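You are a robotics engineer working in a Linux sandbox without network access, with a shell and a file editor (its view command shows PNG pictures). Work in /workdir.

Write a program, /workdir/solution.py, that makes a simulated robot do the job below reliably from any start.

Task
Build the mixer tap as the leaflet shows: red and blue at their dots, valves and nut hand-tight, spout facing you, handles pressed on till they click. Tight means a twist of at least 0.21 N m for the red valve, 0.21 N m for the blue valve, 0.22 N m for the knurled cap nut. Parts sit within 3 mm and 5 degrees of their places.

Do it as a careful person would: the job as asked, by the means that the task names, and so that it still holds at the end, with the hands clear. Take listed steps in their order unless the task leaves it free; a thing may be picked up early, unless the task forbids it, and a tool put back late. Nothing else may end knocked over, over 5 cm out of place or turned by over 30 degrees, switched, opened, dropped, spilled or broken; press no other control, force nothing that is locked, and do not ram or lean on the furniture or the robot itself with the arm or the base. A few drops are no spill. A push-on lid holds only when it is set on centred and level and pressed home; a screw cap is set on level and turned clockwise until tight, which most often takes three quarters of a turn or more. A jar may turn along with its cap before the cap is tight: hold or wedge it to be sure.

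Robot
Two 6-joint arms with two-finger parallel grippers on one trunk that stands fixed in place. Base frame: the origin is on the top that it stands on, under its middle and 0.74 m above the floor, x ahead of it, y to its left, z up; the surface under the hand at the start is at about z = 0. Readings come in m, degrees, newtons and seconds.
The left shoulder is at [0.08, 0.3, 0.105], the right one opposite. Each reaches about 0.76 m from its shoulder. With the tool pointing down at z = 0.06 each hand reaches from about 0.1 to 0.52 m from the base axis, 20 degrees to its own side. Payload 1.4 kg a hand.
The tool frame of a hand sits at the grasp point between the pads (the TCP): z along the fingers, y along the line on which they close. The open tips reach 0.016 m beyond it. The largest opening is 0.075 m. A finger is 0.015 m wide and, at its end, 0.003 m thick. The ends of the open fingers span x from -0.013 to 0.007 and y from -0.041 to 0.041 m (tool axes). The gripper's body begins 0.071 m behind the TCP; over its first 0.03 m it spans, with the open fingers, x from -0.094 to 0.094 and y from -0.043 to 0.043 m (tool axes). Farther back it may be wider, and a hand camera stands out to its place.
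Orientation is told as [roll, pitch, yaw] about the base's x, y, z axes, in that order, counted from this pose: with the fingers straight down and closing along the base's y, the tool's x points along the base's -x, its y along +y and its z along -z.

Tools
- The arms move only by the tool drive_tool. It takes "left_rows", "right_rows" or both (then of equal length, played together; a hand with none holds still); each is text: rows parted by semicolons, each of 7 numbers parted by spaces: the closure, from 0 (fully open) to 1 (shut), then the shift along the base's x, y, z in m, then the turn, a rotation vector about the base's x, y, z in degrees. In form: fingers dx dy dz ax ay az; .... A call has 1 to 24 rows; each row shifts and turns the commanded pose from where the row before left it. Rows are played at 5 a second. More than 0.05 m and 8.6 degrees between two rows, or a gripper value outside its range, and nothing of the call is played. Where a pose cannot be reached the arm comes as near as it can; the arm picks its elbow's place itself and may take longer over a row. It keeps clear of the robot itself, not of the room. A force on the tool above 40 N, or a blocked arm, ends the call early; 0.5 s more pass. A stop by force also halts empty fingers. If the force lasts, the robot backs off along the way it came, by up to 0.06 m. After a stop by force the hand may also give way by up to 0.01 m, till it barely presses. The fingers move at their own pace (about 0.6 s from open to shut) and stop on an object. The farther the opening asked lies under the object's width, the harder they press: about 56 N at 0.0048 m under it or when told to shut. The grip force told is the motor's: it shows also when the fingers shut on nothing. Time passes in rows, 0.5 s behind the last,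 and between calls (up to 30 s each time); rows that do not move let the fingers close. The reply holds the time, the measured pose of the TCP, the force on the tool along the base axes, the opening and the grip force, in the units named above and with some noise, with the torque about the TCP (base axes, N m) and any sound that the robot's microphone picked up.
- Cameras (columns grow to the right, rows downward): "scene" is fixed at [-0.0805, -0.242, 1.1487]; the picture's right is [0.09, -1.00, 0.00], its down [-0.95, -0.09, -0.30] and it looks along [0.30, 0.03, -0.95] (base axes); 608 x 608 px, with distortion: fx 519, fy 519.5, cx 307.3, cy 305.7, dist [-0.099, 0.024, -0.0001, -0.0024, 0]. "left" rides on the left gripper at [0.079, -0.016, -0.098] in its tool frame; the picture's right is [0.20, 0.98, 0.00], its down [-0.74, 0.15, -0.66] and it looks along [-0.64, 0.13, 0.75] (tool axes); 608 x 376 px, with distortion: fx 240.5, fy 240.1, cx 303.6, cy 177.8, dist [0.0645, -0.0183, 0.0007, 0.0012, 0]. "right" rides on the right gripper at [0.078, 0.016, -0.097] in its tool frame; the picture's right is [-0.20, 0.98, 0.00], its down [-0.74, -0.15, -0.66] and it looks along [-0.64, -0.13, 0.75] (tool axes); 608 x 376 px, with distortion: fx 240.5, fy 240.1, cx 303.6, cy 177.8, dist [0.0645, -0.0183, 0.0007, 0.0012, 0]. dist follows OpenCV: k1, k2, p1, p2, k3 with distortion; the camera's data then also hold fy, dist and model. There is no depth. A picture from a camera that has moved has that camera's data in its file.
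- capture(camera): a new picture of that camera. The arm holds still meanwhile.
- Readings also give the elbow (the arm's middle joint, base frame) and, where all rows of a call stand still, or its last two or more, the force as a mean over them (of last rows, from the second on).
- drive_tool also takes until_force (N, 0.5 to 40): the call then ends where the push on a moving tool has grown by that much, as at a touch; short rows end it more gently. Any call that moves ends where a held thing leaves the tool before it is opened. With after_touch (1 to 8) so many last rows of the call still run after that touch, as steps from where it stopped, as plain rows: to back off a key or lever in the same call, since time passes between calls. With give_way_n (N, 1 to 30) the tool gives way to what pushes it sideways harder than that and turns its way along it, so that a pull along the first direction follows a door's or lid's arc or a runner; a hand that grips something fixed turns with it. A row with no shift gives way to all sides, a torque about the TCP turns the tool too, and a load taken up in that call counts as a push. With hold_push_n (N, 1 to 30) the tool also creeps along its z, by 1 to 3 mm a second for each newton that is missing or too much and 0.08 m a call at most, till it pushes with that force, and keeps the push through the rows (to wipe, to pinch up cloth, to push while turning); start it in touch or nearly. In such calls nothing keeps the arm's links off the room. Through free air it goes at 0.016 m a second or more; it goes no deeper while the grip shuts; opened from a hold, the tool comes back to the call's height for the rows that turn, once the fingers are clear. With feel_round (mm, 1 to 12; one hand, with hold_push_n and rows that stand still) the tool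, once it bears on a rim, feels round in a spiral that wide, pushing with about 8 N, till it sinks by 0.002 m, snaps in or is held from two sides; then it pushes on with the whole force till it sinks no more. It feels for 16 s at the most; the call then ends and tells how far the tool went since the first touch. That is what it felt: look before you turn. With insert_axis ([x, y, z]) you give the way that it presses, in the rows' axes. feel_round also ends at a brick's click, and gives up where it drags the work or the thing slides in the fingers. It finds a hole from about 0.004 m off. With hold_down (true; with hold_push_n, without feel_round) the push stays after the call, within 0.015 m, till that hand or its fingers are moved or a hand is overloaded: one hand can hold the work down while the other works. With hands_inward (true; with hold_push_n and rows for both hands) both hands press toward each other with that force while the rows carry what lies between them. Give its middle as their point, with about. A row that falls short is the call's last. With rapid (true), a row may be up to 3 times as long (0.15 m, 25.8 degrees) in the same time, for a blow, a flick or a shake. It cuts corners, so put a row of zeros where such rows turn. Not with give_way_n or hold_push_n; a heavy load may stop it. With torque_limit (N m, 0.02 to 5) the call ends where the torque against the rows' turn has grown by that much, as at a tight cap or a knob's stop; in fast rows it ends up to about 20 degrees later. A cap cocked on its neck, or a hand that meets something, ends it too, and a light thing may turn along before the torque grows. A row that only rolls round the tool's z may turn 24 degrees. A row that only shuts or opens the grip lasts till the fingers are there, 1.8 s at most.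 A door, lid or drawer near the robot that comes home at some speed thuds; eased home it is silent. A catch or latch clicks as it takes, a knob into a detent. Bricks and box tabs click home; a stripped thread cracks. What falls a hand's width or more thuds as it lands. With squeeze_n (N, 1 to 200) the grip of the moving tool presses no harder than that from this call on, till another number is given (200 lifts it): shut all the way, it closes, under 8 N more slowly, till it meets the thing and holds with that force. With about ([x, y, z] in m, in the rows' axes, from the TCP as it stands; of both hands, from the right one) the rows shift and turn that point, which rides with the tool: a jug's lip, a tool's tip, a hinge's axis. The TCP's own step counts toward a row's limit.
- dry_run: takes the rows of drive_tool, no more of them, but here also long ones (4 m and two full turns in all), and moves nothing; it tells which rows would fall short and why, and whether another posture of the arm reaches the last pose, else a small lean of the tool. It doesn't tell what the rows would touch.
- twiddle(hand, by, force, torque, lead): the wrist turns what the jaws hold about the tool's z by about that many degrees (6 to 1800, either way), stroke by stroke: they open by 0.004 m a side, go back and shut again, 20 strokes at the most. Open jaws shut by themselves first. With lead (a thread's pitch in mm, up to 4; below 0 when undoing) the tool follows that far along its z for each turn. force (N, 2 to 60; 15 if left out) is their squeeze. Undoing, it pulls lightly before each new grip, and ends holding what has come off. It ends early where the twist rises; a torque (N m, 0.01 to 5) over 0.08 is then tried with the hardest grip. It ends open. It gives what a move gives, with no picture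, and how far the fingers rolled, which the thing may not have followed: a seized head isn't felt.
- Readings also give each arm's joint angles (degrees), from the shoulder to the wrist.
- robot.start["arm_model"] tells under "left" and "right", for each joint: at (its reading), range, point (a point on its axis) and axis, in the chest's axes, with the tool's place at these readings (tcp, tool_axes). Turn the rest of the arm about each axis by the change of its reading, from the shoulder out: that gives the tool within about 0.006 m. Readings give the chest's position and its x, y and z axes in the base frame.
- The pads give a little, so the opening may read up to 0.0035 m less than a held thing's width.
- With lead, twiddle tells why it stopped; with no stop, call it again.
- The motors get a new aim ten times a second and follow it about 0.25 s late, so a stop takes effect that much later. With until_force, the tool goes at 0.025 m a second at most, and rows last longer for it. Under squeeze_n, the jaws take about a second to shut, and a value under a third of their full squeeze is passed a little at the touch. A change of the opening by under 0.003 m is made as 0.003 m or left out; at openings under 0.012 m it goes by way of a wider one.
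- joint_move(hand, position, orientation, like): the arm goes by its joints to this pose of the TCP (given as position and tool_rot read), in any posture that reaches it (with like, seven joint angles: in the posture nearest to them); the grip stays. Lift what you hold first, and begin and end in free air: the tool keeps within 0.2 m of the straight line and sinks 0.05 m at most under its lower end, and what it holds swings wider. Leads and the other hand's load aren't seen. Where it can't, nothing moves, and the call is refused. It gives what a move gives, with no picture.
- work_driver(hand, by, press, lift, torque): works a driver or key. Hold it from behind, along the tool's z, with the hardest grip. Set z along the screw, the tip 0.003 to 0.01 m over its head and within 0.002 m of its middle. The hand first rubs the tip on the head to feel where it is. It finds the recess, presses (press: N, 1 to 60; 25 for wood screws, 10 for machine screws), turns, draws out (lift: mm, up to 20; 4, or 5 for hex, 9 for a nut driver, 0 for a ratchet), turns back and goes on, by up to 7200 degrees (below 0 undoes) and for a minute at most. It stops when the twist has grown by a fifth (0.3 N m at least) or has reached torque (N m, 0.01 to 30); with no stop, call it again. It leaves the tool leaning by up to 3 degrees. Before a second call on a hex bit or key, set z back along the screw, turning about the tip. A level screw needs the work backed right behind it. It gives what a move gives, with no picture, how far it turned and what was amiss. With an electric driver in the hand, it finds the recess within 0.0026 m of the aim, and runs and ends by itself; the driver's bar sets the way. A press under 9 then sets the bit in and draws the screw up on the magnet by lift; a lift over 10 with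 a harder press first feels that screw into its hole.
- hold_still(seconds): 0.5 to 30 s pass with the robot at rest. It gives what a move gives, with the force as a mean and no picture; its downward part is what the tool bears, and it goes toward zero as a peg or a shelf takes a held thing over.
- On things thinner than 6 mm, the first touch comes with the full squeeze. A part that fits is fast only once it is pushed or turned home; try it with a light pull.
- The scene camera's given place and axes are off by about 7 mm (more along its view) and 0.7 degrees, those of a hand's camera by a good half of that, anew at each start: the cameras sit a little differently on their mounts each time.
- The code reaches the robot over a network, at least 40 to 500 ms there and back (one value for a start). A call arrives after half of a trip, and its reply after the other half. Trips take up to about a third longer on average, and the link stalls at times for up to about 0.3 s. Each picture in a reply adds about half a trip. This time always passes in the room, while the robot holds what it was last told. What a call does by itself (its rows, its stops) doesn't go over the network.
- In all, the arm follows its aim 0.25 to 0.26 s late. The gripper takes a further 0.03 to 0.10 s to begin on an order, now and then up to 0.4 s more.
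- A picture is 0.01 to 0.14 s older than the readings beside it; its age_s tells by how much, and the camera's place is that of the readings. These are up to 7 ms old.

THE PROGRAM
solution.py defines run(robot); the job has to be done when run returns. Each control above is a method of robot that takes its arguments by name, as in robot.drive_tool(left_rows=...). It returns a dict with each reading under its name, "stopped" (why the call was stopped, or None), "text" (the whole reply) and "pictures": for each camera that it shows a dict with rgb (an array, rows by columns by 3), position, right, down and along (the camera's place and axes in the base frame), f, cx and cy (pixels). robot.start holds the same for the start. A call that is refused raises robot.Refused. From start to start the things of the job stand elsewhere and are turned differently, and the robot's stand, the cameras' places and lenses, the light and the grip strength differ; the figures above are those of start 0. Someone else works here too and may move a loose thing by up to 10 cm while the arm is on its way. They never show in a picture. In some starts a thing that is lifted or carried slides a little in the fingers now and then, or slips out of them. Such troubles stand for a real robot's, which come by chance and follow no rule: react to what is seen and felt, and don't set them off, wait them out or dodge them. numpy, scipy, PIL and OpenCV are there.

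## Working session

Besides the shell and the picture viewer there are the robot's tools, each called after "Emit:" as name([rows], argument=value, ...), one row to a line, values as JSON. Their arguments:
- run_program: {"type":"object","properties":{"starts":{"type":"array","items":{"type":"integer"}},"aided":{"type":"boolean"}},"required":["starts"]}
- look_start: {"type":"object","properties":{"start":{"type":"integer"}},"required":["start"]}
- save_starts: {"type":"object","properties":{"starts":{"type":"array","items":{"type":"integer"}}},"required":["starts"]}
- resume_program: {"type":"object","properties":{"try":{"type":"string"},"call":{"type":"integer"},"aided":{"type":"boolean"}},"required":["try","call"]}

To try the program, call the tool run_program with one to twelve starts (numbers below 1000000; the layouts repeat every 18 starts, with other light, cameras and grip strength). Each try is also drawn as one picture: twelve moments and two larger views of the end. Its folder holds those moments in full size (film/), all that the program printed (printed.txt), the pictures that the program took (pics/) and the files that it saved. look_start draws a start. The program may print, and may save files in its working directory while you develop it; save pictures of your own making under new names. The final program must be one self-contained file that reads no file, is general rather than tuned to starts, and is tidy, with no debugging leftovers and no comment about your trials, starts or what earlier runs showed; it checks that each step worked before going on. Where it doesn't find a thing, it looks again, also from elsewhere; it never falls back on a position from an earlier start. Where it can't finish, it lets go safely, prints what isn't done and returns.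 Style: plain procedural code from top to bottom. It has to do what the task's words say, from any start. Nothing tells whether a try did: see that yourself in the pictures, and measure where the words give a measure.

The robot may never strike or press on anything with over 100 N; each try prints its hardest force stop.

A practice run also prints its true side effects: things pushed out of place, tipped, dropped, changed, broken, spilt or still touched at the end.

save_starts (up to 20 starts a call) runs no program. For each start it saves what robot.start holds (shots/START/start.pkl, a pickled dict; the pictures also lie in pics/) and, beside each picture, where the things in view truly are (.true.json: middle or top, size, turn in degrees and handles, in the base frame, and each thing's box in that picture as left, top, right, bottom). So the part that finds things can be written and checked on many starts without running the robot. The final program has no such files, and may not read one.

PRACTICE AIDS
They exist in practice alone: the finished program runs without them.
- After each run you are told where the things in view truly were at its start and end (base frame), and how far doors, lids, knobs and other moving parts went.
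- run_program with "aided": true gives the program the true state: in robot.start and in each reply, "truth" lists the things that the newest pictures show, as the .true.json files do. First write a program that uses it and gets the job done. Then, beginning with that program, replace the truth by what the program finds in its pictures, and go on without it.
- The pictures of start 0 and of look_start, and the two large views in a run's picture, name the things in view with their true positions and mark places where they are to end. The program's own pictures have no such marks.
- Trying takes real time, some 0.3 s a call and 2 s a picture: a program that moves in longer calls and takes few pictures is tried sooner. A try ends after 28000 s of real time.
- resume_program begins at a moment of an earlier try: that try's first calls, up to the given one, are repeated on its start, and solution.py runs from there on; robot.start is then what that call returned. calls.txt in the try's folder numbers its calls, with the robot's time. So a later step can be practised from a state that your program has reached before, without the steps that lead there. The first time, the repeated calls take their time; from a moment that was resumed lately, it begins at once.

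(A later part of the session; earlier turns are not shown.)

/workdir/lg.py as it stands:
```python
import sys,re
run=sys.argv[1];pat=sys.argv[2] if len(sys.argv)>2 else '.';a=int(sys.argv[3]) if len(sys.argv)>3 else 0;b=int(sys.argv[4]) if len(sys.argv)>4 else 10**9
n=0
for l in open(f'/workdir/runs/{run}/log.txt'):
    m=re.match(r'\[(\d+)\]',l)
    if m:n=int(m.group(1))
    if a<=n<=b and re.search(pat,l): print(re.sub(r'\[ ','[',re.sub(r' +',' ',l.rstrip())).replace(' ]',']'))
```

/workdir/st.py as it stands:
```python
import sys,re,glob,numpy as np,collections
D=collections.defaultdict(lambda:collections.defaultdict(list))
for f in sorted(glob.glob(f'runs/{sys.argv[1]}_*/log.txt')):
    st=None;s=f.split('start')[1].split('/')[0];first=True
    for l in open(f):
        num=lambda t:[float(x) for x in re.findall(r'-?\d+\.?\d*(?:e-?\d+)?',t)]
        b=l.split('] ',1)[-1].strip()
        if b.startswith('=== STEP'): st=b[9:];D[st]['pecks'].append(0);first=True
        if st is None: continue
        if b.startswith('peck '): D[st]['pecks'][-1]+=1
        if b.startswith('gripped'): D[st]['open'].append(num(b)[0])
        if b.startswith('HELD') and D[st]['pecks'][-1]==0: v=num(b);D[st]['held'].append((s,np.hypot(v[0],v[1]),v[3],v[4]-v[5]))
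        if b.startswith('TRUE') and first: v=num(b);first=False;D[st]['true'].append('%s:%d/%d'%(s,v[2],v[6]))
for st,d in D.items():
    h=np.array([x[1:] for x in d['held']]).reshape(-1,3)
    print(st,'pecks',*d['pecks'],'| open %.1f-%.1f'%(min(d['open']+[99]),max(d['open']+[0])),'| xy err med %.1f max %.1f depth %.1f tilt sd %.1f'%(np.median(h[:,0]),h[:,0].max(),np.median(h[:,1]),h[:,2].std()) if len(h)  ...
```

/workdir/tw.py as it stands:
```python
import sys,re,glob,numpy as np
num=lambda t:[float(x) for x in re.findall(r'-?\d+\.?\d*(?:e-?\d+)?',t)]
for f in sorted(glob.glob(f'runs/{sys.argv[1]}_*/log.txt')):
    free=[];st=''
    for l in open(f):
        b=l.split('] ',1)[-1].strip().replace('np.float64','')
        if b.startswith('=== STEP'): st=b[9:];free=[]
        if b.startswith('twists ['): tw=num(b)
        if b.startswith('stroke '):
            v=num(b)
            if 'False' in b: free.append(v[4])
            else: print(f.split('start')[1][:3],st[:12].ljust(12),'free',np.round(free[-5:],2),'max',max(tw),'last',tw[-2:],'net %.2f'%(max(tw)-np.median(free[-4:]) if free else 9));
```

Emit:
run_program(starts=[243,244,245,246,247,248,249,250,251,252,253,254], aided=true)

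```text
start 243: the program ran to its end; ended at 1518 s after 955 calls; force stops 1, the hardest at 40 N; side effects: none; picture: runs/041_start243/film.png
truly, at the start (base frame, m): black sealing washer middle [0.214, 0.164, 0.021], turned -88.0 degrees; valve shroud middle [0.176, -0.259, 0.023], turned 141.0 degrees; small white ring middle [0.349, 0.168, 0.02], turned -88.0 degrees; large white ring middle [0.413, 0.17, 0.02], turned -88.0 degrees; black sealing washer middle [0.216, 0.1, 0.021], turned -88.0 degrees; valve shroud middle [0.426, -0.314, 0.023], turned 57.0 degrees; small white ring middle [0.35, 0.104, 0.02], turned -88.0 degrees; large white ring middle [0.415, 0.106, 0.02], turned -88.0 degrees; swivel spout middle [0.418, -0.123, 0.045], turned 177.0 degrees; red valve middle [0.3, 0.12, 0.025], turned 87.0 degrees; red-capped handle middle [0.348, -0.303, 0.014], turned 106.0 degrees; blue valve middle [0.331, 0.059, 0.016], turned -123.0 degrees; blue-capped handle middle [0.251, -0.379, 0.014], turned -167.0 degrees; knurled cap nut middle [0.205, -0.132, 0.011], turned -93.0 degrees; crank middle [0.428, 0.379, 0.039], turned -90.0 degrees; green pusher middle [0.428, 0.245, 0.016], turned -90.0 degrees
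truly, at the end (base frame, m): valve shroud middle [0.298, -0.176, 0.086], turned -179.0 degrees; small white ring middle [0.298, -0.176, 0.112], turned -126.0 degrees; large white ring middle [0.298, -0.1, 0.116], turned -108.0 degrees; valve shroud middle [0.298, -0.024, 0.086], turned 104.0 degrees; small white ring middle [0.298, -0.024, 0.112], turned -89.0 degrees; large white ring middle [0.298, -0.1, 0.065], turned -101.0 degrees; swivel spout middle [0.243, -0.1, 0.103], turned -91.0 degrees; red-capped handle middle [0.298, -0.024, 0.128], turned -179.0 degrees; blue valve middle [0.298, -0.176, 0.101], turned -123.0 degrees; blue-capped handle middle [0.298, -0.176, 0.128], turned -178.0 degrees; knurled cap nut middle [0.298, -0.1, 0.129], turned -148.0 degrees; crank middle [0.428, 0.379, 0.039], turned -90.0 degrees; clear juice cup middle [0.318, 0.335, 0.026], turned -90.0 degrees; green pulp cup middle [0.318, 0.248, 0.026], turned -90.0 degrees; brown auger middle [0.203, 0.34, 0.048], turned -90.0 degrees; blue draining board middle [0.428, 0.45, 0.014], turned -90.0 degrees
all done
calls 955 real 4368 cpu 115

start 244: the program ran to its end; ended at 1322 s after 1014 calls; force stops 0; side effects: none; picture: runs/041_start244/film.png
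truly, at the start (base frame, m): black sealing washer middle [0.258, 0.122, 0.021], turned -90.0 degrees; valve shroud middle [0.338, -0.402, 0.023], turned 112.0 degrees; small white ring middle [0.393, 0.122, 0.02], turned -90.0 degrees; large white ring middle [0.458, 0.122, 0.02], turned -90.0 degrees; black sealing washer middle [0.258, 0.058, 0.021], turned -90.0 degrees; valve shroud middle [0.6, -0.45, 0.023], turned 4.0 degrees; small white ring middle [0.393, 0.058, 0.02], turned -90.0 degrees; large white ring middle [0.458, 0.058, 0.02], turned -90.0 degrees; swivel spout middle [0.451, -0.2, 0.045], turned 174.0 degrees; red valve middle [0.325, 0.122, 0.041], turned -90.0 degrees; red-capped handle middle [0.241, -0.209, 0.014], turned -99.0 degrees; blue valve middle [0.416, -0.017, 0.016], turned -116.0 degrees; blue-capped handle middle [0.436, -0.407, 0.014], turned -138.0 degrees; clear juice cup middle [0.368, 0.285, 0.026], turned -90.0 degrees; crank middle [0.478, 0.329, 0.039], turned -90.0 degrees; green pulp cup middle [0.368, 0.198, 0.026], turned -90.0 degrees
truly, at the end (base frame, m): valve shroud middle [0.348, -0.074, 0.086], turned 175.0 degrees; small white ring middle [0.348, -0.226, 0.112], turned -135.0 degrees; large white ring middle [0.349, -0.15, 0.116], turned -119.0 degrees; valve shroud middle [0.348, -0.226, 0.086], turned 92.0 degrees; small white ring middle [0.348, -0.074, 0.112], turned -101.0 degrees; large white ring middle [0.348, -0.15, 0.065], turned -112.0 degrees; swivel spout middle [0.294, -0.149, 0.103], turned -92.0 degrees; red-capped handle middle [0.348, -0.074, 0.128], turned 179.0 degrees; blue-capped handle middle [0.348, -0.226, 0.128], turned -90.0 degrees; knurled cap nut middle [0.348, -0.15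, 0.129], turned -16.0 degrees; juicer stand middle [0.348, 0.475, 0.058], turned -90.0 degrees; clear juice cup middle [0.368, 0.285, 0.026], turned -90.0 degrees; brown auger middle [0.253, 0.29, 0.048], turned -90.0 degrees; crank middle [0.478, 0.329, 0.039], turned -90.0 degrees; white thrust washer middle [0.478, 0.44, 0.02], turned -90.0 degrees; blue draining board middle [0.478, 0.4, 0.014], turned -90.0 degrees
Trouble: the hand met something
all done
calls 1014 real 3644 cpu 145

start 245: the program ran to its end; ended at 1536 s after 1107 calls; force stops 0; side effects: none; picture: runs/041_start245/film.png
truly, at the start (base frame, m): black sealing washer middle [0.258, 0.172, 0.021], turned -90.0 degrees; valve shroud middle [0.488, -0.227, 0.023], turned 12.0 degrees; small white ring middle [0.393, 0.172, 0.02], turned -90.0 degrees; large white ring middle [0.458, 0.172, 0.02], turned -90.0 degrees; black sealing washer middle [0.258, 0.108, 0.021], turned -90.0 degrees; valve shroud middle [0.229, -0.153, 0.023], turned 99.0 degrees; small white ring middle [0.393, 0.108, 0.02], turned -90.0 degrees; large white ring middle [0.458, 0.108, 0.02], turned -90.0 degrees; swivel spout middle [0.459, -0.065, 0.045], turned -166.0 degrees; red valve middle [0.354, 0.176, 0.025], turned 46.0 degrees; red-capped handle middle [0.331, -0.324, 0.014], turned -51.0 degrees; blue valve middle [0.345, 0.058, 0.015], turned 64.0 degrees; blue-capped handle middle [0.236, -0.331, 0.014], turned 176.0 degrees; knurled cap nut middle [0.115, -0.131, 0.011], turned -57.0 degrees; clear juice cup middle [0.368, 0.335, 0.026], turned -90.0 degrees; green pulp cup middle [0.368, 0.248, 0.026], turned -90.0 degrees
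truly, at the end (base frame, m): valve shroud middle [0.348, -0.024, 0.086], turned 42.0 degrees; small white ring middle [0.348, -0.176, 0.112], turned -120.0 degrees; large white ring middle [0.348, -0.1, 0.116], turned -115.0 degrees; valve shroud middle [0.348, -0.176, 0.086], turned 79.0 degrees; small white ring middle [0.348, -0.024, 0.112], turned -101.0 degrees; large white ring middle [0.348, -0.1, 0.065], turned -101.0 degrees; swivel spout middle [0.293, -0.099, 0.103], turned -91.0 degrees; red valve middle [0.348, -0.024, 0.101], turned -143.0 degrees; red-capped handle middle [0.348, -0.024, 0.128], turned 1.0 degrees; blue-capped handle middle [0.348, -0.176, 0.128], turned -89.0 degrees; knurled cap nut middle [0.348, -0.1, 0.129], turned -97.0 degrees; clear juice cup middle [0.368, 0.335, 0.026], turned -90.0 degrees; brown auger middle [0.253, 0.34, 0.048], turned -90.0 degrees; crank middle [0.478, 0.379, 0.039], turned -90.0 degrees; green pulp cup middle [0.368, 0.248, 0.026], turned -90.0 degrees; juicer stand middle [0.348, 0.525, 0.058], turned -90.0 degrees
Trouble: the red handle is no longer where it was
all done
calls 1107 real 4445 cpu 135

start 246: the program ran to its end; ended at 1773 s after 1173 calls; force stops 0; side effects: none; picture: runs/041_start246/film.png
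truly, at the start (base frame, m): black sealing washer middle [0.208, 0.172, 0.021], turned -90.0 degrees; valve shroud middle [0.178, 0.004, 0.023], turned -151.0 degrees; small white ring middle [0.343, 0.172, 0.02], turned -90.0 degrees; large white ring middle [0.408, 0.172, 0.02], turned -90.0 degrees; black sealing washer middle [0.208, 0.108, 0.021], turned -90.0 degrees; valve shroud middle [0.373, -0.285, 0.023], turned 164.0 degrees; small white ring middle [0.343, 0.108, 0.02], turned -90.0 degrees; large white ring middle [0.408, 0.108, 0.02], turned -90.0 degrees; swivel spout middle [0.409, -0.111, 0.045], turned -176.0 degrees; red valve middle [0.275, 0.172, 0.041], turned -90.0 degrees; red-capped handle middle [0.16, -0.141, 0.014], turned 6.0 degrees; blue valve middle [0.353, 0.049, 0.016], turned -172.0 degrees; blue-capped handle middle [0.293, -0.338, 0.014], turned -126.0 degrees; knurled cap nut middle [0.173, -0.321, 0.011], turned 120.0 degrees; crank middle [0.428, 0.379, 0.039], turned -90.0 degrees; green pusher middle [0.428, 0.245, 0.016], turned -90.0 degrees
truly, at the end (base frame, m): valve shroud middle [0.298, -0.175, 0.086], turned 170.0 degrees; small white ring middle [0.297, -0.176, 0.112], turned -111.0 degrees; large white ring middle [0.298, -0.1, 0.116], turned -101.0 degrees; valve shroud middle [0.298, -0.025, 0.086], turned -146.0 degrees; small white ring middle [0.297, -0.024, 0.112], turned -93.0 degrees; large white ring middle [0.298, -0.099, 0.065], turned -96.0 degrees; swivel spout middle [0.243, -0.099, 0.103], turned -91.0 degrees; red-capped handle middle [0.298, -0.024, 0.128], turned -1.0 degrees; blue-capped handle middle [0.298, -0.176, 0.128], turned -91.0 degrees; knurled cap nut middle [0.298, -0.1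, 0.129], turned -165.0 degrees; crank middle [0.428, 0.379, 0.039], turned -90.0 degrees; clear juice cup middle [0.318, 0.335, 0.026], turned -90.0 degrees; green pulp cup middle [0.318, 0.248, 0.026], turned -90.0 degrees; brown auger middle [0.203, 0.34, 0.048], turned -90.0 degrees; blue draining board middle [0.428, 0.45, 0.014], turned -90.0 degrees; white thrust washer middle [0.428, 0.49, 0.02], turned -90.0 degrees
Trouble: the small ring sits badly in the fingers
all done
calls 1173 real 4776 cpu 130

start 247: the program ran to its end; ended at 1500 s after 1045 calls; force stops 0; side effects: none; picture: runs/041_start247/film.png
truly, at the start (base frame, m): black sealing washer middle [0.258, 0.022, 0.021], turned -90.0 degrees; valve shroud middle [0.247, -0.206, 0.023], turned -130.0 degrees; small white ring middle [0.393, 0.022, 0.02], turned -90.0 degrees; large white ring middle [0.458, 0.022, 0.02], turned -90.0 degrees; black sealing washer middle [0.258, -0.042, 0.021], turned -90.0 degrees; valve shroud middle [0.145, -0.5, 0.023], turned -85.0 degrees; small white ring middle [0.393, -0.042, 0.02], turned -90.0 degrees; large white ring middle [0.458, -0.042, 0.02], turned -90.0 degrees; swivel spout middle [0.442, -0.255, 0.045], turned 176.0 degrees; red valve middle [0.325, 0.022, 0.041], turned -90.0 degrees; red-capped handle middle [0.478, -0.488, 0.014], turned 13.0 degrees; blue valve middle [0.354, -0.094, 0.017], turned 158.0 degrees; blue-capped handle middle [0.372, -0.535, 0.014], turned -9.0 degrees; knurled cap nut middle [0.35, -0.469, 0.011], turned -175.0 degrees; juicer stand middle [0.348, 0.375, 0.058], turned -90.0 degrees; white thrust washer middle [0.478, 0.34, 0.02], turned -90.0 degrees
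truly, at the end (base frame, m): valve shroud middle [0.347, -0.326, 0.086], turned 179.0 degrees; small white ring middle [0.348, -0.326, 0.112], turned -110.0 degrees; large white ring middle [0.348, -0.25, 0.116], turned -113.0 degrees; valve shroud middle [0.348, -0.174, 0.086], turned -6.0 degrees; small white ring middle [0.348, -0.174, 0.112], turned -109.0 degrees; large white ring middle [0.348, -0.251, 0.065], turned -113.0 degrees; swivel spout middle [0.293, -0.25, 0.103], turned -91.0 degrees; red-capped handle middle [0.348, -0.174, 0.128], turned 0.0 degrees; blue-capped handle middle [0.348, -0.326, 0.128], turned 89.0 degrees; knurled cap nut middle [0.348, -0.25, 0.129], turned -153.0 degrees; juicer stand middle [0.348, 0.375, 0.058], turned -90.0 degrees; white thrust washer middle [0.478, 0.34, 0.02], turned -90.0 degrees; orange sealing ring middle [0.478, 0.415, 0.02], turned -90.0 degrees; blue draining board middle [0.478, 0.3, 0.014], turned -90.0 degrees; steel strainer middle [0.238, 0.535, 0.031], turned -90.0 degrees; crank middle [0.478, 0.229, 0.039], turned -90.0 degrees
Trouble: the small ring sits badly in the fingers
all done
calls 1045 real 4027 cpu 128

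start 248: the program ran to its end; ended at 1268 s after 905 calls; force stops 0; side effects: none; picture: runs/041_start248/film.png
truly, at the start (base frame, m): black sealing washer middle [0.258, 0.072, 0.021], turned -90.0 degrees; valve shroud middle [0.267, -0.28, 0.023], turned -128.0 degrees; small white ring middle [0.393, 0.072, 0.02], turned -90.0 degrees; large white ring middle [0.458, 0.072, 0.02], turned -90.0 degrees; black sealing washer middle [0.258, 0.008, 0.021], turned -90.0 degrees; small white ring middle [0.393, 0.008, 0.02], turned -90.0 degrees; large white ring middle [0.458, 0.008, 0.02], turned -90.0 degrees; swivel spout middle [0.456, -0.21, 0.045], turned -160.0 degrees; red valve middle [0.288, -0.05, 0.016], turned 148.0 degrees; red-capped handle middle [0.438, -0.392, 0.014], turned 141.0 degrees; blue valve middle [0.346, -0.04, 0.015], turned 94.0 degrees; blue-capped handle middle [0.271, -0.438, 0.014], turned -2.0 degrees; knurled cap nut middle [0.307, -0.352, 0.011], turned -73.0 degrees; crank middle [0.478, 0.279, 0.039], turned -90.0 degrees; clear juice cup middle [0.368, 0.235, 0.026], turned -90.0 degrees; blue draining board middle [0.478, 0.35, 0.014], turned -90.0 degrees
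truly, at the end (base frame, m): valve shroud middle [0.349, -0.124, 0.086], turned -107.0 degrees; small white ring middle [0.348, -0.276, 0.112], turned -133.0 degrees; large white ring middle [0.349, -0.2, 0.116], turned -134.0 degrees; valve shroud middle [0.348, -0.276, 0.086], turned 174.0 degrees; small white ring middle [0.348, -0.124, 0.112], turned -99.0 degrees; large white ring middle [0.348, -0.201, 0.065], turned -121.0 degrees; swivel spout middle [0.294, -0.2, 0.103], turned -91.0 degrees; red-capped handle middle [0.348, -0.124, 0.128], turned 90.0 degrees; blue-capped handle middle [0.348, -0.276, 0.128], turned 2.0 degrees; knurled cap nut middle [0.348, -0.2, 0.129], turned -139.0 degrees; juicer stand middle [0.348, 0.425, 0.058], turned -90.0 degrees; clear juice cup middle [0.368, 0.235, 0.026], turned -90.0 degrees; crank middle [0.478, 0.279, 0.039], turned -90.0 degrees; brown auger middle [0.253, 0.24, 0.048], turned -90.0 degrees; blue draining board middle [0.478, 0.35, 0.014], turned -90.0 degrees; orange sealing ring middle [0.478, 0.465, 0.02], turned -90.0 degrees
all done
calls 905 real 3444 cpu 126

start 249: the program ran to its end; ended at 1995 s after 1097 calls; force stops 0; side effects: none; picture: runs/041_start249/film.png
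truly, at the start (base frame, m): black sealing washer middle [0.185, -0.154, 0.021], turned -73.0 degrees; valve shroud middle [0.403, -0.561, 0.023], turned 138.0 degrees; small white ring middle [0.315, -0.113, 0.02], turned -71.0 degrees; large white ring middle [0.376, -0.094, 0.02], turned -73.0 degrees; black sealing washer middle [0.205, -0.215, 0.021], turned -73.0 degrees; valve shroud middle [0.229, -0.625, 0.023], turned 164.0 degrees; small white ring middle [0.333, -0.175, 0.02], turned -73.0 degrees; large white ring middle [0.395, -0.155, 0.02], turned -73.0 degrees; swivel spout middle [0.43, -0.386, 0.045], turned -170.0 degrees; red valve middle [0.296, -0.139, 0.025], turned 14.0 degrees; red-capped handle middle [0.26, -0.456, 0.014], turned 12.0 degrees; blue valve middle [0.255, -0.259, 0.016], turned 47.0 degrees; blue-capped handle middle [0.152, -0.451, 0.014], turned -118.0 degrees; knurled cap nut middle [0.123, -0.546, 0.011], turned 106.0 degrees; juicer stand middle [0.348, 0.275, 0.058], turned -90.0 degrees; orange sealing ring middle [0.478, 0.315, 0.02], turned -90.0 degrees
truly, at the end (base frame, m): valve shroud middle [0.348, -0.274, 0.086], turned 177.0 degrees; small white ring middle [0.348, -0.425, 0.112], turned -114.0 degrees; large white ring middle [0.348, -0.35, 0.116], turned -143.0 degrees; valve shroud middle [0.348, -0.426, 0.086], turned -179.0 degrees; small white ring middle [0.348, -0.273, 0.112], turned -93.0 degrees; large white ring middle [0.348, -0.35, 0.065], turned -104.0 degrees; swivel spout middle [0.293, -0.35, 0.103], turned -91.0 degrees; red-capped handle middle [0.348, -0.274, 0.128], turned 3.0 degrees; blue-capped handle middle [0.348, -0.426, 0.128], turned -88.0 degrees; knurled cap nut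 middle [0.348, -0.35, 0.129], turned 136.0 degrees; juicer stand middle [0.348, 0.275, 0.058], turned -90.0 degrees; steel strainer middle [0.238, 0.435, 0.031], turned -90.0 degrees; orange sealing ring middle [0.478, 0.315, 0.02], turned -90.0 degrees; white thrust washer middle [0.478, 0.24, 0.02], turned -90.0 degrees; green wiper cage middle [0.248, 0.54, 0.026], turned -90.0 degrees; blue draining board middle [0.478, 0.2, 0.014], turned -90.0 degrees
Trouble: the shroud slipped out of the fingers
Trouble: the spout slipped out of the fingers
Trouble: the nut slipped out of the fingers
all done
calls 1097 real 5047 cpu 230

start 250: the program ran to its end; ended at 1308 s after 966 calls; force stops 0; side effects: none; picture: runs/041_start250/film.png
truly, at the start (base frame, m): black sealing washer middle [0.258, 0.172, 0.021], turned -90.0 degrees; valve shroud middle [0.416, -0.229, 0.023], turned -66.0 degrees; small white ring middle [0.393, 0.172, 0.02], turned -90.0 degrees; large white ring middle [0.458, 0.172, 0.02], turned -90.0 degrees; black sealing washer middle [0.258, 0.108, 0.021], turned -90.0 degrees; valve shroud middle [0.475, -0.39, 0.023], turned 63.0 degrees; small white ring middle [0.393, 0.108, 0.02], turned -90.0 degrees; large white ring middle [0.458, 0.108, 0.02], turned -90.0 degrees; swivel spout middle [0.48, -0.084, 0.045], turned -179.0 degrees; red valve middle [0.325, 0.172, 0.041], turned -90.0 degrees; red-capped handle middle [0.262, -0.261, 0.014], turned -113.0 degrees; blue valve middle [0.364, 0.052, 0.015], turned 44.0 degrees; blue-capped handle middle [0.355, -0.334, 0.014], turned -152.0 degrees; knurled cap nut middle [0.164, -0.288, 0.011], turned 148.0 degrees; clear juice cup middle [0.368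, 0.335, 0.026], turned -90.0 degrees; green pulp cup middle [0.368, 0.248, 0.026], turned -90.0 degrees
truly, at the end (base frame, m): valve shroud middle [0.349, -0.024, 0.086], turned -29.0 degrees; small white ring middle [0.348, -0.176, 0.112], turned -113.0 degrees; large white ring middle [0.348, -0.1, 0.116], turned -116.0 degrees; valve shroud middle [0.348, -0.175, 0.086], turned 83.0 degrees; small white ring middle [0.348, -0.024, 0.112], turned -92.0 degrees; large white ring middle [0.348, -0.101, 0.065], turned -100.0 degrees; swivel spout middle [0.294, -0.101, 0.103], turned -90.0 degrees; red valve middle [0.348, -0.024, 0.101], turned -125.0 degrees; red-capped handle middle [0.348, -0.024, 0.128], turned -86.0 degrees; blue-capped handle middle [0.348, -0.176, 0.128], turned 180.0 degrees; knurled cap nut middle [0.348, -0.1, 0.129], turned -46.0 degrees; clear juice cup middle [0.368, 0.335, 0.026], turned -90.0 degrees; brown auger middle [0.253, 0.34, 0.048], turned -90.0 degrees; crank middle [0.478, 0.379, 0.039], turned -90.0 degrees; green pulp cup middle [0.368, 0.248, 0.026], turned -90.0 degrees; juicer stand middle [0.348, 0.525, 0.058], turned -90.0 degrees
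all done
calls 966 real 3863 cpu 110

start 251: the program ran to its end; ended at 1390 s after 907 calls; force stops 0; side effects: none; picture: runs/041_start251/film.png
truly, at the start (base frame, m): black sealing washer middle [0.205, 0.0, 0.021], turned -87.0 degrees; valve shroud middle [0.532, -0.514, 0.023], turned 10.0 degrees; small white ring middle [0.34, 0.007, 0.02], turned -87.0 degrees; large white ring middle [0.405, 0.011, 0.02], turned -87.0 degrees; black sealing washer middle [0.208, -0.064, 0.021], turned -87.0 degrees; valve shroud middle [0.336, -0.477, 0.023], turned -78.0 degrees; small white ring middle [0.343, -0.057, 0.02], turned -87.0 degrees; large white ring middle [0.408, -0.053, 0.02], turned -87.0 degrees; swivel spout middle [0.462, -0.347, 0.045], turned -178.0 degrees; red valve middle [0.272, 0.003, 0.041], turned -87.0 degrees; red-capped handle middle [0.234, -0.413, 0.014], turned -39.0 degrees; blue valve middle [0.353, -0.104, 0.017], turned 144.0 degrees; knurled cap nut middle [0.28, -0.33, 0.011], turned -52.0 degrees; juicer stand middle [0.348, 0.375, 0.058], turned -90.0 degrees; white thrust washer middle [0.478, 0.34, 0.02], turned -90.0 degrees; crank middle [0.478, 0.229, 0.039], turned -90.0 degrees
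truly, at the end (base frame, m): valve shroud middle [0.349, -0.325, 0.086], turned 21.0 degrees; small white ring middle [0.347, -0.326, 0.112], turned -136.0 degrees; large white ring middle [0.348, -0.25, 0.065], turned -128.0 degrees; valve shroud middle [0.348, -0.174, 0.086], turned -28.0 degrees; small white ring middle [0.348, -0.174, 0.112], turned -104.0 degrees; large white ring middle [0.349, -0.25, 0.116], turned -102.0 degrees; swivel spout middle [0.294, -0.249, 0.103], turned -92.0 degrees; red-capped handle middle [0.348, -0.174, 0.128], turned 2.0 degrees; blue-capped handle middle [0.348, -0.326, 0.128], turned -1.0 degrees; knurled cap nut middle [0.348, -0.25, 0.129], turned -56.0 degrees; juicer stand middle [0.348, 0.375, 0.058], turned -90.0 degrees; white thrust washer middle [0.478, 0.34, 0.02], turned -90.0 degrees; orange sealing ring middle [0.478, 0.415, 0.02], turned -90.0 degrees; blue draining board middle [0.478, 0.3, 0.014], turned -90.0 degrees; crank middle [0.478, 0.229, 0.039], turned -90.0 degrees; clear juice cup middle [0.368, 0.185, 0.026], turned -90.0 degrees
all done
calls 907 real 3666 cpu 123

start 252: the program ran to its end; ended at 1390 s after 967 calls; force stops 0; side effects: none; picture: runs/041_start252/film.png
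truly, at the start (base frame, m): black sealing washer middle [0.177, -0.08, 0.021], turned -90.0 degrees; valve shroud middle [0.466, -0.595, 0.023], turned -164.0 degrees; small white ring middle [0.312, -0.079, 0.02], turned -90.0 degrees; large white ring middle [0.377, -0.079, 0.02], turned -90.0 degrees; black sealing washer middle [0.177, -0.144, 0.021], turned -90.0 degrees; valve shroud middle [0.074, -0.463, 0.023], turned -50.0 degrees; small white ring middle [0.312, -0.143, 0.02], turned -90.0 degrees; large white ring middle [0.377, -0.143, 0.02], turned -90.0 degrees; swivel spout middle [0.473, -0.322, 0.045], turned -170.0 degrees; red valve middle [0.323, -0.198, 0.016], turned 157.0 degrees; red-capped handle middle [0.351, -0.595, 0.014], turned -111.0 degrees; blue valve middle [0.256, -0.206, 0.016], turned -8.0 degrees; blue-capped handle middle [0.215, -0.669, 0.014], turned 140.0 degrees; knurled cap nut middle [0.258, -0.518, 0.011], turned 77.0 degrees; juicer stand middle [0.348, 0.275, 0.058], turned -90.0 degrees; orange sealing ring middle [0.478, 0.315, 0.02], turned -90.0 degrees
truly, at the end (base frame, m): valve shroud middle [0.348, -0.273, 0.086], turned -114.0 degrees; small white ring middle [0.348, -0.274, 0.112], turned -128.0 degrees; large white ring middle [0.349, -0.35, 0.116], turned -139.0 degrees; valve shroud middle [0.348, -0.425, 0.086], turned 79.0 degrees; small white ring middle [0.348, -0.426, 0.112], turned -133.0 degrees; large white ring middle [0.348, -0.351, 0.065], turned -129.0 degrees; swivel spout middle [0.293, -0.35, 0.103], turned -90.0 degrees; red-capped handle middle [0.348, -0.274, 0.128], turned -89.0 degrees; blue-capped handle middle [0.348, -0.426, 0.128], turned 178.0 degrees; knurled cap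 nut middle [0.348, -0.35, 0.129], turned 100.0 degrees; juicer stand middle [0.348, 0.275, 0.058], turned -90.0 degrees; steel strainer middle [0.238, 0.435, 0.031], turned -90.0 degrees; orange sealing ring middle [0.478, 0.315, 0.02], turned -90.0 degrees; green wiper cage middle [0.248, 0.54, 0.026], turned -90.0 degrees; white thrust washer middle [0.478, 0.24, 0.02], turned -90.0 degrees; blue draining board middle [0.478, 0.2, 0.014], turned -90.0 degrees
all done
calls 967 real 3822 cpu 118

start 253: the program ran to its end; ended at 1444 s after 1005 calls; force stops 0; side effects: none; picture: runs/041_start253/film.png
truly, at the start (base frame, m): black sealing washer middle [0.201, 0.002, 0.021], turned -89.0 degrees; valve shroud middle [0.447, -0.485, 0.023], turned -67.0 degrees; small white ring middle [0.336, 0.005, 0.02], turned -89.0 degrees; large white ring middle [0.401, 0.007, 0.02], turned -89.0 degrees; black sealing washer middle [0.203, -0.062, 0.021], turned -89.0 degrees; valve shroud middle [0.113, -0.45, 0.023], turned 116.0 degrees; small white ring middle [0.338, -0.059, 0.02], turned -89.0 degrees; large white ring middle [0.403, -0.057, 0.02], turned -89.0 degrees; swivel spout middle [0.442, -0.274, 0.023], turned 69.0 degrees; red valve middle [0.15, -0.027, 0.016], turned -147.0 degrees; red-capped handle middle [0.234, -0.242, 0.014], turned -84.0 degrees; blue valve middle [0.178, -0.112, 0.016], turned -88.0 degrees; blue-capped handle middle [0.351, -0.475, 0.014], turned -10.0 degrees; knurled cap nut middle [0.227, -0.439, 0.011], turned 75.0 degrees; juicer stand middle [0.348, 0.375, 0.058], turned -90.0 degrees; white thrust washer middle [0.478, 0.34, 0.02], turned -90.0 degrees
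truly, at the end (base frame, m): valve shroud middle [0.348, -0.174, 0.086], turned -16.0 degrees; small white ring middle [0.347, -0.174, 0.112], turned -110.0 degrees; large white ring middle [0.349, -0.25, 0.116], turned -122.0 degrees; valve shroud middle [0.349, -0.325, 0.086], turned -142.0 degrees; small white ring middle [0.349, -0.326, 0.112], turned -128.0 degrees; large white ring middle [0.348, -0.25, 0.065], turned -179.0 degrees; swivel spout middle [0.294, -0.249, 0.103], turned -91.0 degrees; red-capped handle middle [0.348, -0.174, 0.128], turned -89.0 degrees; blue-capped handle middle [0.348, -0.326, 0.128], turned 0.0 degrees; knurled cap nut middle [0.348, -0.25, 0.129], turned 109.0 degrees; juicer stand middle [0.348, 0.375, 0.058], turned -90.0 degrees; white thrust washer middle [0.478, 0.34, 0.02], turned -90.0 degrees; orange sealing ring middle [0.478, 0.415, 0.02], turned -90.0 degrees; blue draining board middle [0.478, 0.3, 0.014], turned -90.0 degrees; crank middle [0.478, 0.229, 0.039], turned -90.0 degrees; clear juice cup middle [0.368, 0.185, 0.026], turned -90.0 degrees
all done
calls 1005 real 4065 cpu 282

start 254: the program ran to its end; ended at 1453 s after 1134 calls; force stops 0; side effects: none; picture: runs/041_start254/film.png
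truly, at the start (base frame, m): black sealing washer middle [0.264, 0.015, 0.021], turned -90.0 degrees; valve shroud middle [0.27, -0.444, 0.023], turned 35.0 degrees; small white ring middle [0.399, 0.015, 0.02], turned -90.0 degrees; large white ring middle [0.464, 0.015, 0.02], turned -90.0 degrees; black sealing washer middle [0.264, -0.049, 0.021], turned -90.0 degrees; valve shroud middle [0.427, -0.479, 0.023], turned 150.0 degrees; small white ring middle [0.399, -0.049, 0.02], turned -90.0 degrees; large white ring middle [0.464, -0.049, 0.02], turned -90.0 degrees; swivel spout middle [0.459, -0.318, 0.045], turned 167.0 degrees; red valve middle [0.345, -0.021, 0.026], turned 138.0 degrees; red-capped handle middle [0.182, -0.413, 0.014], turned 89.0 degrees; blue valve middle [0.274, -0.098, 0.016], turned -76.0 degrees; blue-capped handle middle [0.347, -0.552, 0.014], turned 76.0 degrees; knurled cap nut middle [0.087, -0.434, 0.011], turned 7.0 degrees; juicer stand middle [0.348, 0.375, 0.058], turned -90.0 degrees; white thrust washer middle [0.478, 0.34, 0.02], turned -90.0 degrees
truly, at the end (base frame, m): valve shroud middle [0.348, -0.325, 0.086], turned 55.0 degrees; large white ring middle [0.349, -0.25, 0.116], turned -122.0 degrees; valve shroud middle [0.348, -0.174, 0.086], turned -159.0 degrees; small white ring middle [0.348, -0.326, 0.112], turned -163.0 degrees; large white ring middle [0.348, -0.25, 0.065], turned -111.0 degrees; swivel spout middle [0.293, -0.25, 0.103], turned -91.0 degrees; red-capped handle middle [0.348, -0.174, 0.128], turned -177.0 degrees; blue-capped handle middle [0.348, -0.326, 0.128], turned -178.0 degrees; knurled cap nut middle [0.348, -0.25, 0.129], turned 138.0 degrees; juicer stand middle [0.348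, 0.375, 0.058], turned -90.0 degrees; white thrust washer middle [0.478, 0.34, 0.02], turned -90.0 degrees; orange sealing ring middle [0.478, 0.415, 0.02], turned -90.0 degrees; blue draining board middle [0.478, 0.3, 0.014], turned -90.0 degrees; crank middle [0.478, 0.229, 0.039], turned -90.0 degrees; clear juice cup middle [0.368, 0.185, 0.026], turned -90.0 degrees; steel strainer middle [0.238, 0.535, 0.031], turned -90.0 degrees
Trouble: the small ring sits badly in the fingers
Trouble: the arm was stopped on its way
all done
calls 1134 real 4237 cpu 134
```

```bash
cd /workdir; export OMP_NUM_THREADS=1 OPENBLAS_NUM_THREADS=1; python st.py 041 | tail -40; python tw.py 041 | tail -20; python lg.py 041_start254 'STEP|TROUBLE|fitted|TRUE|take|inserted' | sed -n 1,200p | cut -c1-220 | grep -A40 "STEP 6" | head -70
```

```text
0 washer pecks 1 1 1 1 1 1 1 1 1 1 1 1 | open 32.8-33.6 | xy err med 0.8 max 3.4 depth 1.0 tilt sd 0.8 | 243:84/0 244:84/0 245:85/7 246:84/0 247:84/0 248:84/0 249:84/0 250:84/0 251:84/0 252:84/0 253:84/0 254:84/0
1 washer pecks 1 2 1 1 1 1 1 1 1 1 1 1 | open 32.8-33.7 | xy err med 0.8 max 3.4 depth 0.9 tilt sd 0.9 | 243:84/0 244:84/0 245:84/0 246:84/0 247:84/0 248:84/0 249:84/0 250:84/0 251:84/0 252:84/0 253:84/0 254:84/0
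2 red valve pecks 1 1 1 1 1 1 1 1 1 2 1 7 | open 28.9-29.6 | xy err med 0.6 max 1.5 depth -0.4 tilt sd 1.0 | 243:105/0 244:105/0 245:105/0 246:105/0 247:105/0 248:105/0 249:105/0 250:105/0 251:105/0 252:105/0 253:105/0 254:105/0
3 blue valve pecks 1 2 1 2 1 1 1 4 1 2 3 1 | open 28.8-29.7 | xy err med 1.1 max 3.5 depth -0.6 tilt sd 0.7 | 243:105/0 244:105/0 245:105/0 246:105/0 247:105/0 248:105/0 249:105/0 250:105/0 251:105/0 252:105/0 253:105/0 254:105/0
4 shroud pecks 2 1 5 2 1 1 3 3 1 1 1 3 | open 41.6-43.0 | xy err med 0.7 max 2.2 depth -0.8 tilt sd 0.7 | 243:86/0 244:86/0 245:86/0 246:86/0 247:86/0 248:86/0 249:86/0 250:86/0 251:86/0 252:86/0 253:86/0 254:86/0
5 shroud pecks 1 1 1 4 3 1 3 1 2 2 1 1 | open 41.6-43.0 | xy err med 0.7 max 3.0 depth -0.6 tilt sd 1.0 | 243:86/0 244:86/0 245:86/0 246:86/0 247:86/0 248:86/0 249:23/0 250:86/0 251:86/0 252:86/0 253:86/0 254:86/0
6 small ring pecks 1 1 1 1 1 1 1 2 1 2 1 2 | open 20.7-21.5 | xy err med 1.3 max 2.6 depth 1.8 tilt sd 0.8 | 243:112/0 244:112/0 245:112/0 246:112/0 247:112/0 248:112/0 249:112/0 250:112/0 251:112/0 252:112/0 253:112/0 254:112/0
7 small ring pecks 1 1 3 1 3 1 1 1 1 1 1 1 | open 20.0-21.3 | xy err med 1.4 max 2.7 depth 1.4 tilt sd 0.8 | 243:112/0 244:112/0 245:112/0 246:2/0 247:2/0 248:112/0 249:112/0 250:112/0 251:112/0 252:112/0 253:112/0 254:2/0
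8 large ring pecks 1 1 1 1 1 1 1 1 1 1 1 1 | open 36.0-37.4 | xy err med 1.0 max 2.0 depth 1.0 tilt sd 0.6 | 243:65/0 244:65/0 245:65/0 246:65/0 247:65/0 248:65/0 249:65/0 250:65/0 251:65/0 252:65/0 253:65/0 254:65/0
9 spout pecks 1 1 1 1 1 1 1 1 1 1 1 1 | open 34.1-35.3 | xy err med 2.3 max 5.6 depth 1.5 tilt sd 1.3 | 243:102/2 244:102/2 245:102/2 246:102/2 247:102/2 248:102/2 249:44/3 250:102/2 251:102/2 252:102/2 253:102/2 254:102/2
10 large ring pecks 1 1 1 1 1 1 1 1 1 1 1 2 | open 35.7-37.2 | xy err med 1.1 max 3.3 depth 0.8 tilt sd 0.5 | 243:117/2 244:117/2 245:117/2 246:117/2 247:117/2 248:117/2 249:117/2 250:117/2 251:117/2 252:117/2 253:117/2 254:117/2
11 nut pecks 2 2 1 5 1 1 1 2 1 3 1 3 | open 33.0-34.9 | xy err med 1.3 max 2.1 depth 0.9 tilt sd 0.9 | 243:138/0 244:138/0 245:138/0 246:138/0 247:138/0 248:138/0 249:11/0 250:138/0 251:138/0 252:138/0 253:138/0 254:138/0
12 red handle pecks 2 1 1 11 1 1 1 1 1 1 1 1 | open 48.8-49.2 | xy err med 1.3 max 2.2 depth 1.6 tilt sd 1.3 | 243:129/0 244:129/0 245:14/0 246:129/0 247:129/0 248:129/0 249:129/0 250:129/0 251:129/0 252:129/0 253:129/0 254:129/0
13 blue handle pecks 1 1 3 1 1 1 1 1 1 1 2 2 | open 48.7-49.2 | xy err med 1.3 max 2.4 depth 0.1 tilt sd 1.6 | 243:129/0 244:129/0 245:129/0 246:129/0 247:129/0 248:129/0 249:129/0 250:129/0 251:129/0 252:129/0 253:129/0 254:129/0
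249 3 blue valve free [0.04 0.05 0.04 0.06 0.15] max 0.81 last [0.46, 0.81] net 0.76
249 11 nut       free [0.06 0.08 0.07 0.04 0.06] max 0.55 last [0.49, 0.55] net 0.49
249 11 nut       free [0.06 0.08 0.07 0.04 0.06] max 0.69 last [0.69, 0.58] net 0.62
250 2 red valve  free [0.06 0.06 0.06 0.07 0.09] max 0.52 last [0.52, 0.5] net 0.46
250 3 blue valve free [0.03 0.01 0.05 0.05 0.06] max 0.69 last [0.49, 0.69] net 0.64
250 11 nut       free [0.04 0.03 0.04 0.05 0.04] max 0.53 last [0.48, 0.53] net 0.49
251 2 red valve  free [0.04 0.07 0.05 0.07 0.03] max 0.86 last [0.73, 0.86] net 0.80
251 3 blue valve free [0.06 0.06 0.06 0.   0.06] max 0.72 last [0.72, 0.62] net 0.66
251 11 nut       free [0.06 0.04 0.06 0.04 0.07] max 0.52 last [0.52, 0.51] net 0.47
252 2 red valve  free [0.06 0.02 0.04 0.12 0.09] max 0.61 last [0.61, 0.47] net 0.54
252 3 blue valve free [0.06 0.08 0.01 0.03 0.02] max 0.86 last [0.52, 0.86] net 0.83
252 11 nut       free [0.04 0.05 0.05 0.05 0.5 ] max 0.57 last [0.57, 0.57] net 0.52
252 11 nut       free [0.04 0.05 0.05 0.05 0.5 ] max 0.65 last [0.57, 0.65] net 0.60
253 2 red valve  free [0.06 0.06 0.06 0.   0.09] max 0.65 last [0.57, 0.65] net 0.59
253 3 blue valve free [0.05 0.05 0.08 0.04 0.15] max 0.55 last [0.51, 0.55] net 0.49
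253 11 nut       free [0.08 0.04 0.01 0.05 0.2 ] max 0.54 last [0.51, 0.54] net 0.50
254 2 red valve  free [ 0.03  0.04 -0.01  0.02  0.03] max 0.46 last [0.46, 0.46] net 0.43
254 3 blue valve free [0.08 0.07 0.05 0.04 0.06] max 0.64 last [0.62, 0.64] net 0.58
254 11 nut       free [0.05 0.02 0.05 0.04 0.08] max 0.57 last [0.48, 0.57] net 0.52
254 11 nut       free [0.05 0.02 0.05 0.04 0.08] max 0.64 last [0.64, 0.63] net 0.59
[548] === STEP 6 small ring
[550] take small ring lean 15 cost 3.11 [0. 0. 2.] 21.5 5.5 5.5 slack 0 [43.22 39.66 71.61 52.82 90.46 3.29]
[583] inserted [1.85 0.54 118.98] 1.18 lag 0.11
[586] fitted small ring 0.62 0.8 0.7 [1.22 0.96 0.68] tilt 5.18 yaw -19.92
[586] TRUE [0. 77. 112.] est-true [1.33 0.09 0.17] tilt 0 yaw -109.0
[586] === STEP 7 small ring
[587] take small ring lean 15 cost 3.11 [0. 0. 2.] 21.5 5.5 5.5 slack 0 [36.82 30.14 87.18 46.93 88.85 -2.91]
[599] TROUBLE the small ring sits badly in the fingers
[650] TRUE [-99. -260. 2.] est-true [0.63 0.6 0.] tilt 0 yaw 166.0
[651] take small ring lean 15 cost 7.09 [0. 0. 2.] 21.5 0 5.5 slack 0 [-48.29 2.55 126.44 35.47 90.24 -1.21]
[681] inserted [0.84 -0.25 116.64] 2.56 lag -0.02
[684] fitted small ring 0.65 0.85 0.8 [0.21 0.16 -0.66] tilt 2.6 yaw 20.3
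[684] TRUE [0. -76. 112.] est-true [0.12 0.18 -1.16] tilt 0 yaw -163.0
[684] === STEP 8 large ring
[686] take large ring lean 15 cost 1.96 [0. 0. 2.] 37.5 4 5.5 slack 0 [32.1 43.01 65.58 55.51 90.28 2.18]
[720] inserted [-0.01 -0.43 71.72] 0.49 lag 2.81
[723] fitted large ring 0.53 0.8 0.63 [0.86 0.09 0.09] tilt 2.81 yaw -19.84
[723] TRUE [0. 0. 65.] est-true [0.95 0.11 -0.31] tilt 0 yaw -108.0
[723] === STEP 9 spout
[724] take spout lean 20 cost 2.02 [0. 0. 34.] 35.5 12 5.5 slack 0 [-8.27 25.65 90.13 58.31 109.63 74.04]
[759] inserted [1.36 -0.38 64.94] 1.16 lag 9.73
[762] fitted spout 0.48 0.71 0.68 [-0.39 -1.23 -0.41] tilt 0.71 yaw 179.35
[762] TRUE [-55. 0. 102.] est-true [0.48 -0.17 2.08] tilt 2 yaw -90.0
[764] fitted spout 0.53 0.69 0.98 [-0.2 -0.34 1.9] tilt 1.95 yaw 179.02
[764] TRUE [-55. 0. 102.] est-true [-0.42 0.87 2.78] tilt 2 yaw -90.0
[764] === STEP 10 large ring
[765] take large ring lean 20 cost 3.3 [0. 0. 2.] 37.5 4 5.5 slack 0 [38.12 47.41 58.33 53.22 89.05 -1.57]
[798] inserted [2.74 1.06 123.31] 0.62 lag 5.19
[810] fitted large ring 0.88 0.98 1.0 [0.25 -0.78 0.13] tilt 2.4 yaw -20.02
[810] TRUE [0. 0. 117.] est-true [0.18 -0.83 0.43] tilt 2 yaw -118.0
[810] === STEP 11 nut
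[818] take nut lean -15 cost 5.4 [0. 0. 10.] 35 5.5 5.5 slack 0 [-57.21 -5.82 139.76 58.03 99.62 -36.06]
[877] fitted nut 0.54 0.77 1.0 [-1.1 1.04 7.42] tilt 2.18 yaw 150.51
[877] TRUE [0. 0. 138.] est-true [-0.83 1.36 -1.08] tilt 0 yaw 153.0
[997] fitted spout 0.5 0.72 0.71 [-0.69 -1.26 3.78] tilt 0.36 yaw 175.8
[997] TRUE [-54. 3. 103.] est-true [-0.53 -0.07 5.48] tilt 0 yaw -94.0
[1008] fitted spout 0.52 0.72 0.62 [-1.08 -0.62 -1.89] tilt 0.53 yaw 179.27
[1008] TRUE [-55. 0. 103.] est-true [-0.03 -0.28 -0.11] tilt 0 yaw -91.0
[1034] fitted spout 0.48 0.73 0.67 [-0.59 -1.15 3.25] tilt 0.59 yaw 179.03
[1034] TRUE [-55. 0. 103.] est-true [0.55 0.14 5.12] tilt 0 yaw -91.0
[1034] === STEP 12 red handle
```

```bash
cd /workdir; export OMP_NUM_THREADS=1 OPENBLAS_NUM_THREADS=1; python lg.py 041_start254 '.' 586 604 | cut -c1-200; echo; for s in 246 247; do n=$(grep -m1 "sits badly" runs/041_start$s/log.txt | sed 's/\].*//;s/\[//'); python lg.py 041_start$s '.' $((n-12)) $n | cut -c1-200; echo; done; grep -h "other " runs/041_start*/log.txt | wc -l; grep -B6 -A3 "stopped on its way" runs/041_start254/log.txt | cut -c1-200; grep -B8 -A3 "met something" runs/041_start244/log.txt | cut -c1-200
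```

```text
[586] tap 0.73 397 [-0.08 -0. 0.12 -0.52 0.92 -0.11]
[586] fitted small ring 0.62 0.8 0.7 [1.22 0.96 0.68] tilt 5.18 yaw -19.92
[586] TRUE [0. 77. 112.] est-true [1.33 0.09 0.17] tilt 0 yaw -109.0
[586] checkpoint s7
[586] === STEP 7 small ring
[587] take small ring lean 15 cost 3.11 [0. 0. 2.] 21.5 5.5 5.5 slack 0 [36.82 30.14 87.18 46.93 88.85 -2.91]
[590] inspect small ring 0.92 0.92 1.0 0.92 [0.01 0.01 0. 0.83 0.51 -0.19]
[591] settle [1.6 -0.02 1.27] [-0.3, 0.4, 0.9]
[592] inspect small ring 0.44 0.67 0.81 0.67 [-0. 0.04 0.01 0.35 -0.29 -0.63]
[593] settle [0.47 0.62 0.27] [2.7, 1.2, 1.0]
[594] settle [-0.43 1.11 -0.91] [2.4, 1.2, 0.9]
[595] settle [0.35 0.03 -1.21] [0.6, -0.2, 0.0]
[596] settle [0.25 0.12 -1.11] [-0.3, 0.1, -0.2]
[597] gripped 21.1 12.9 [0.48 0.07 8.36]
[599] hold small ring 0.26 0.24 0 [0.2 0.32 -0.26 0.9 0.07 -0.02] 21.1 bank 0.55
[599] TROUBLE the small ring sits badly in the fingers
[602] lower 4.0 2.89 [-0.4, 0.3, 0.6]
[603] lower 8.0 5.58 [0.5, 0.1, 0.7]
[604] lower 12.0 9.75 [-0.4, 0.0, 0.7]

[542] inspect small ring 0.89 0.89 0.98 0.92 [-0.02 0.01 0. 1.62 0.9 -0.33]
[543] settle [1.18 -0.53 1.16] [-1.1, -1.9, 0.6]
[544] inspect small ring 0.41 0.67 0.92 0.67 [0.02 0.01 -0.01 -0.58 -0.04 -0.28]
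[545] settle [-0.51 1.68 -0.39] [2.5, 4.6, 0.7]
[546] settle [0.76 0.33 -0.96] [2.2, 3.2, 2.0]
[547] settle [-0.7 1.08 -1.15] [-0.1, 0.3, 0.3]
[548] settle [-1.33 1.12 1.23] [1.2, 1.5, 0.0]
[549] settle [1.01 -0.48 -0.52] [2.0, 3.8, 0.8]
[550] gripped 20.2 9.5 [0.37 1.12 8.99]
[552] hold small ring 0.62 0.8 0.0 [-4.64 -1.2 8.25 -3.72 -0.18 -0.31] 20.2 bank -9.28
[554] tap 0.8 535 [-0.14 0.12 -0.24 0.81 -0.99 0.31]
[554] hold small ring 0.8 0.94 0.0 [-1.12 1.06 1.97 0.16 -0.05 0.24] 20.2 bank -11.5
[554] TROUBLE the small ring sits badly in the fingers

[524] tap 0.74 529 [0.04 0.16 -0.08 0.08 -0.8 -0.23]
[524] hold small ring 0.56 0.94 0.0 [-0.46 -0.41 0.65 0.03 -0.12 0.1] 20.9 bank -6.14
[524] HELD est-true [2.16 -0.56 -1.39] along ray 2.6 tilt 1.5 true 1
[525] settle [0.48 -0.17 1.15] [0.4, 1.1, 0.6]
[526] tap 0.74 479 [-0.03 0.08 -0.12 -0.05 -0.51 0.26]
[526] hold small ring 0.57 0.9 0 [-0.25 0.22 0.32 0.03 -0.01 0.05] 20.9 bank -6.54
[526] HELD est-true [2.63 -0.48 -1.39] along ray 3.0 tilt 0.5 true 1
[527] settle [0.75 -1.21 -0.62] [0.9, -0.1, 1.2]
[528] settle [0.65 -1.14 -0.74] [1.4, 0.7, 0.7]
[529] settle [0.23 -0.23 -0.04] [1.2, -0.5, -0.3]
[529] peck 0.0 0.0 [0.23 -0.23 2.96]
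[530] lower 3.0 2.42 [-0.2, -1.4, 1.0]
[531] lower 6.0 4.72 [0.7, 0.9, 2.6]
[532] lower 9.0 5.5 [0.8, -0.5, 4.0]
[533] lower 12.0 7.52 [0.1, -0.1, 4.0]
[534] lower 15.0 10.2 [1.5, -0.3, 5.4]
[535] lower 17.06 10.98 [1.3, 0.3, 4.3]
[535] pecked [-0.22 -0.42 -8.04] inside -6
[536] tap 0.73 427 [0.04 0.48 0.21 0.41 0.88 0.24]
[536] hold small ring 0.38 0.61 0.0 [1.37 -2.1 -1.65 1.35 0.02 -0.05] 20.9 bank -4.41
[536] TROUBLE the small ring sits badly in the fingers

138
[1034]    TRUE [-55.   0. 103.] est-true [0.55 0.14 5.12] tilt 0 yaw -91.0
[1034] checkpoint s12
[1034] === STEP 12 red handle
[1035] take red handle lean 15 cost 2.5 [ 0.  0. 21.] 50 6 5.5 slack 0 [-43.75 -25.18 144.74  49.25  80.19 -42.38]
[1037] stopped None ["right hand out of reach, approached as far as the arm can: row 14 (row 14: the arm would meet the robot's body; short by 0.011 m and 6.0 degrees)"]
[1038] stopped None ["right hand out of reach, approached as far as the arm can: row 1 (row 1: the arm would meet the robot's body; short by 0.011 m and 6.0 degrees)"]
[1038] TROUBLE the arm was stopped on its way 
[1039] take red handle lean 15 cost 2.52 [ 0.  0. 21.] 50 6 5.5 slack 0 [-42.57 -24.85 144.53  50.   101.67  46.84]
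[1042] inspect red handle 0.47 0.47 0.7 1.0 [ 0.09 -0.    0.1   1.04  0.09 -0.36]
[1042] other 0.04 0.47 7.23 against 0.09 7.19
[109]   settle [-1.18  2.29 -1.82] [-3.2, 5.3, 2.2]
[110]   settle [-0.15  1.89 -1.89] [-2.8, 7.3, 2.3]
[111] gripped 42.4 57.4 [-1.64 -1.56  5.6 ]
[114] hold shroud 0.64 0.7 0.0 [ 0.    2.2  -0.37  0.63  0.03 -4.12] 42.4 bank 0.37
[116] hold shroud 0.69 0.83 0 [ 0.   -0.9   0.04  0.12 -0.23  1.22] 42.4 bank 0.33
[117] stopped stopped in row 3 (right hand): the arm was blocked; the commanded pose is now the measured one []
[117]   settle [24.13 -6.52 82.06] [0.4, -0.1, -0.7]
[118] stopped stopped in row 8 (right hand): the arm was blocked; the commanded pose is now the measured one []
[118] TROUBLE the hand met something 
[123]   lower 4.0 3.28 [-0.6, 0.2, 0.0]
[124]   lower 8.0 7.91 [-0.2, 0.2, -1.1]
[125]   lower 12.0 11.98 [0.3, -0.8, 0.0]
```

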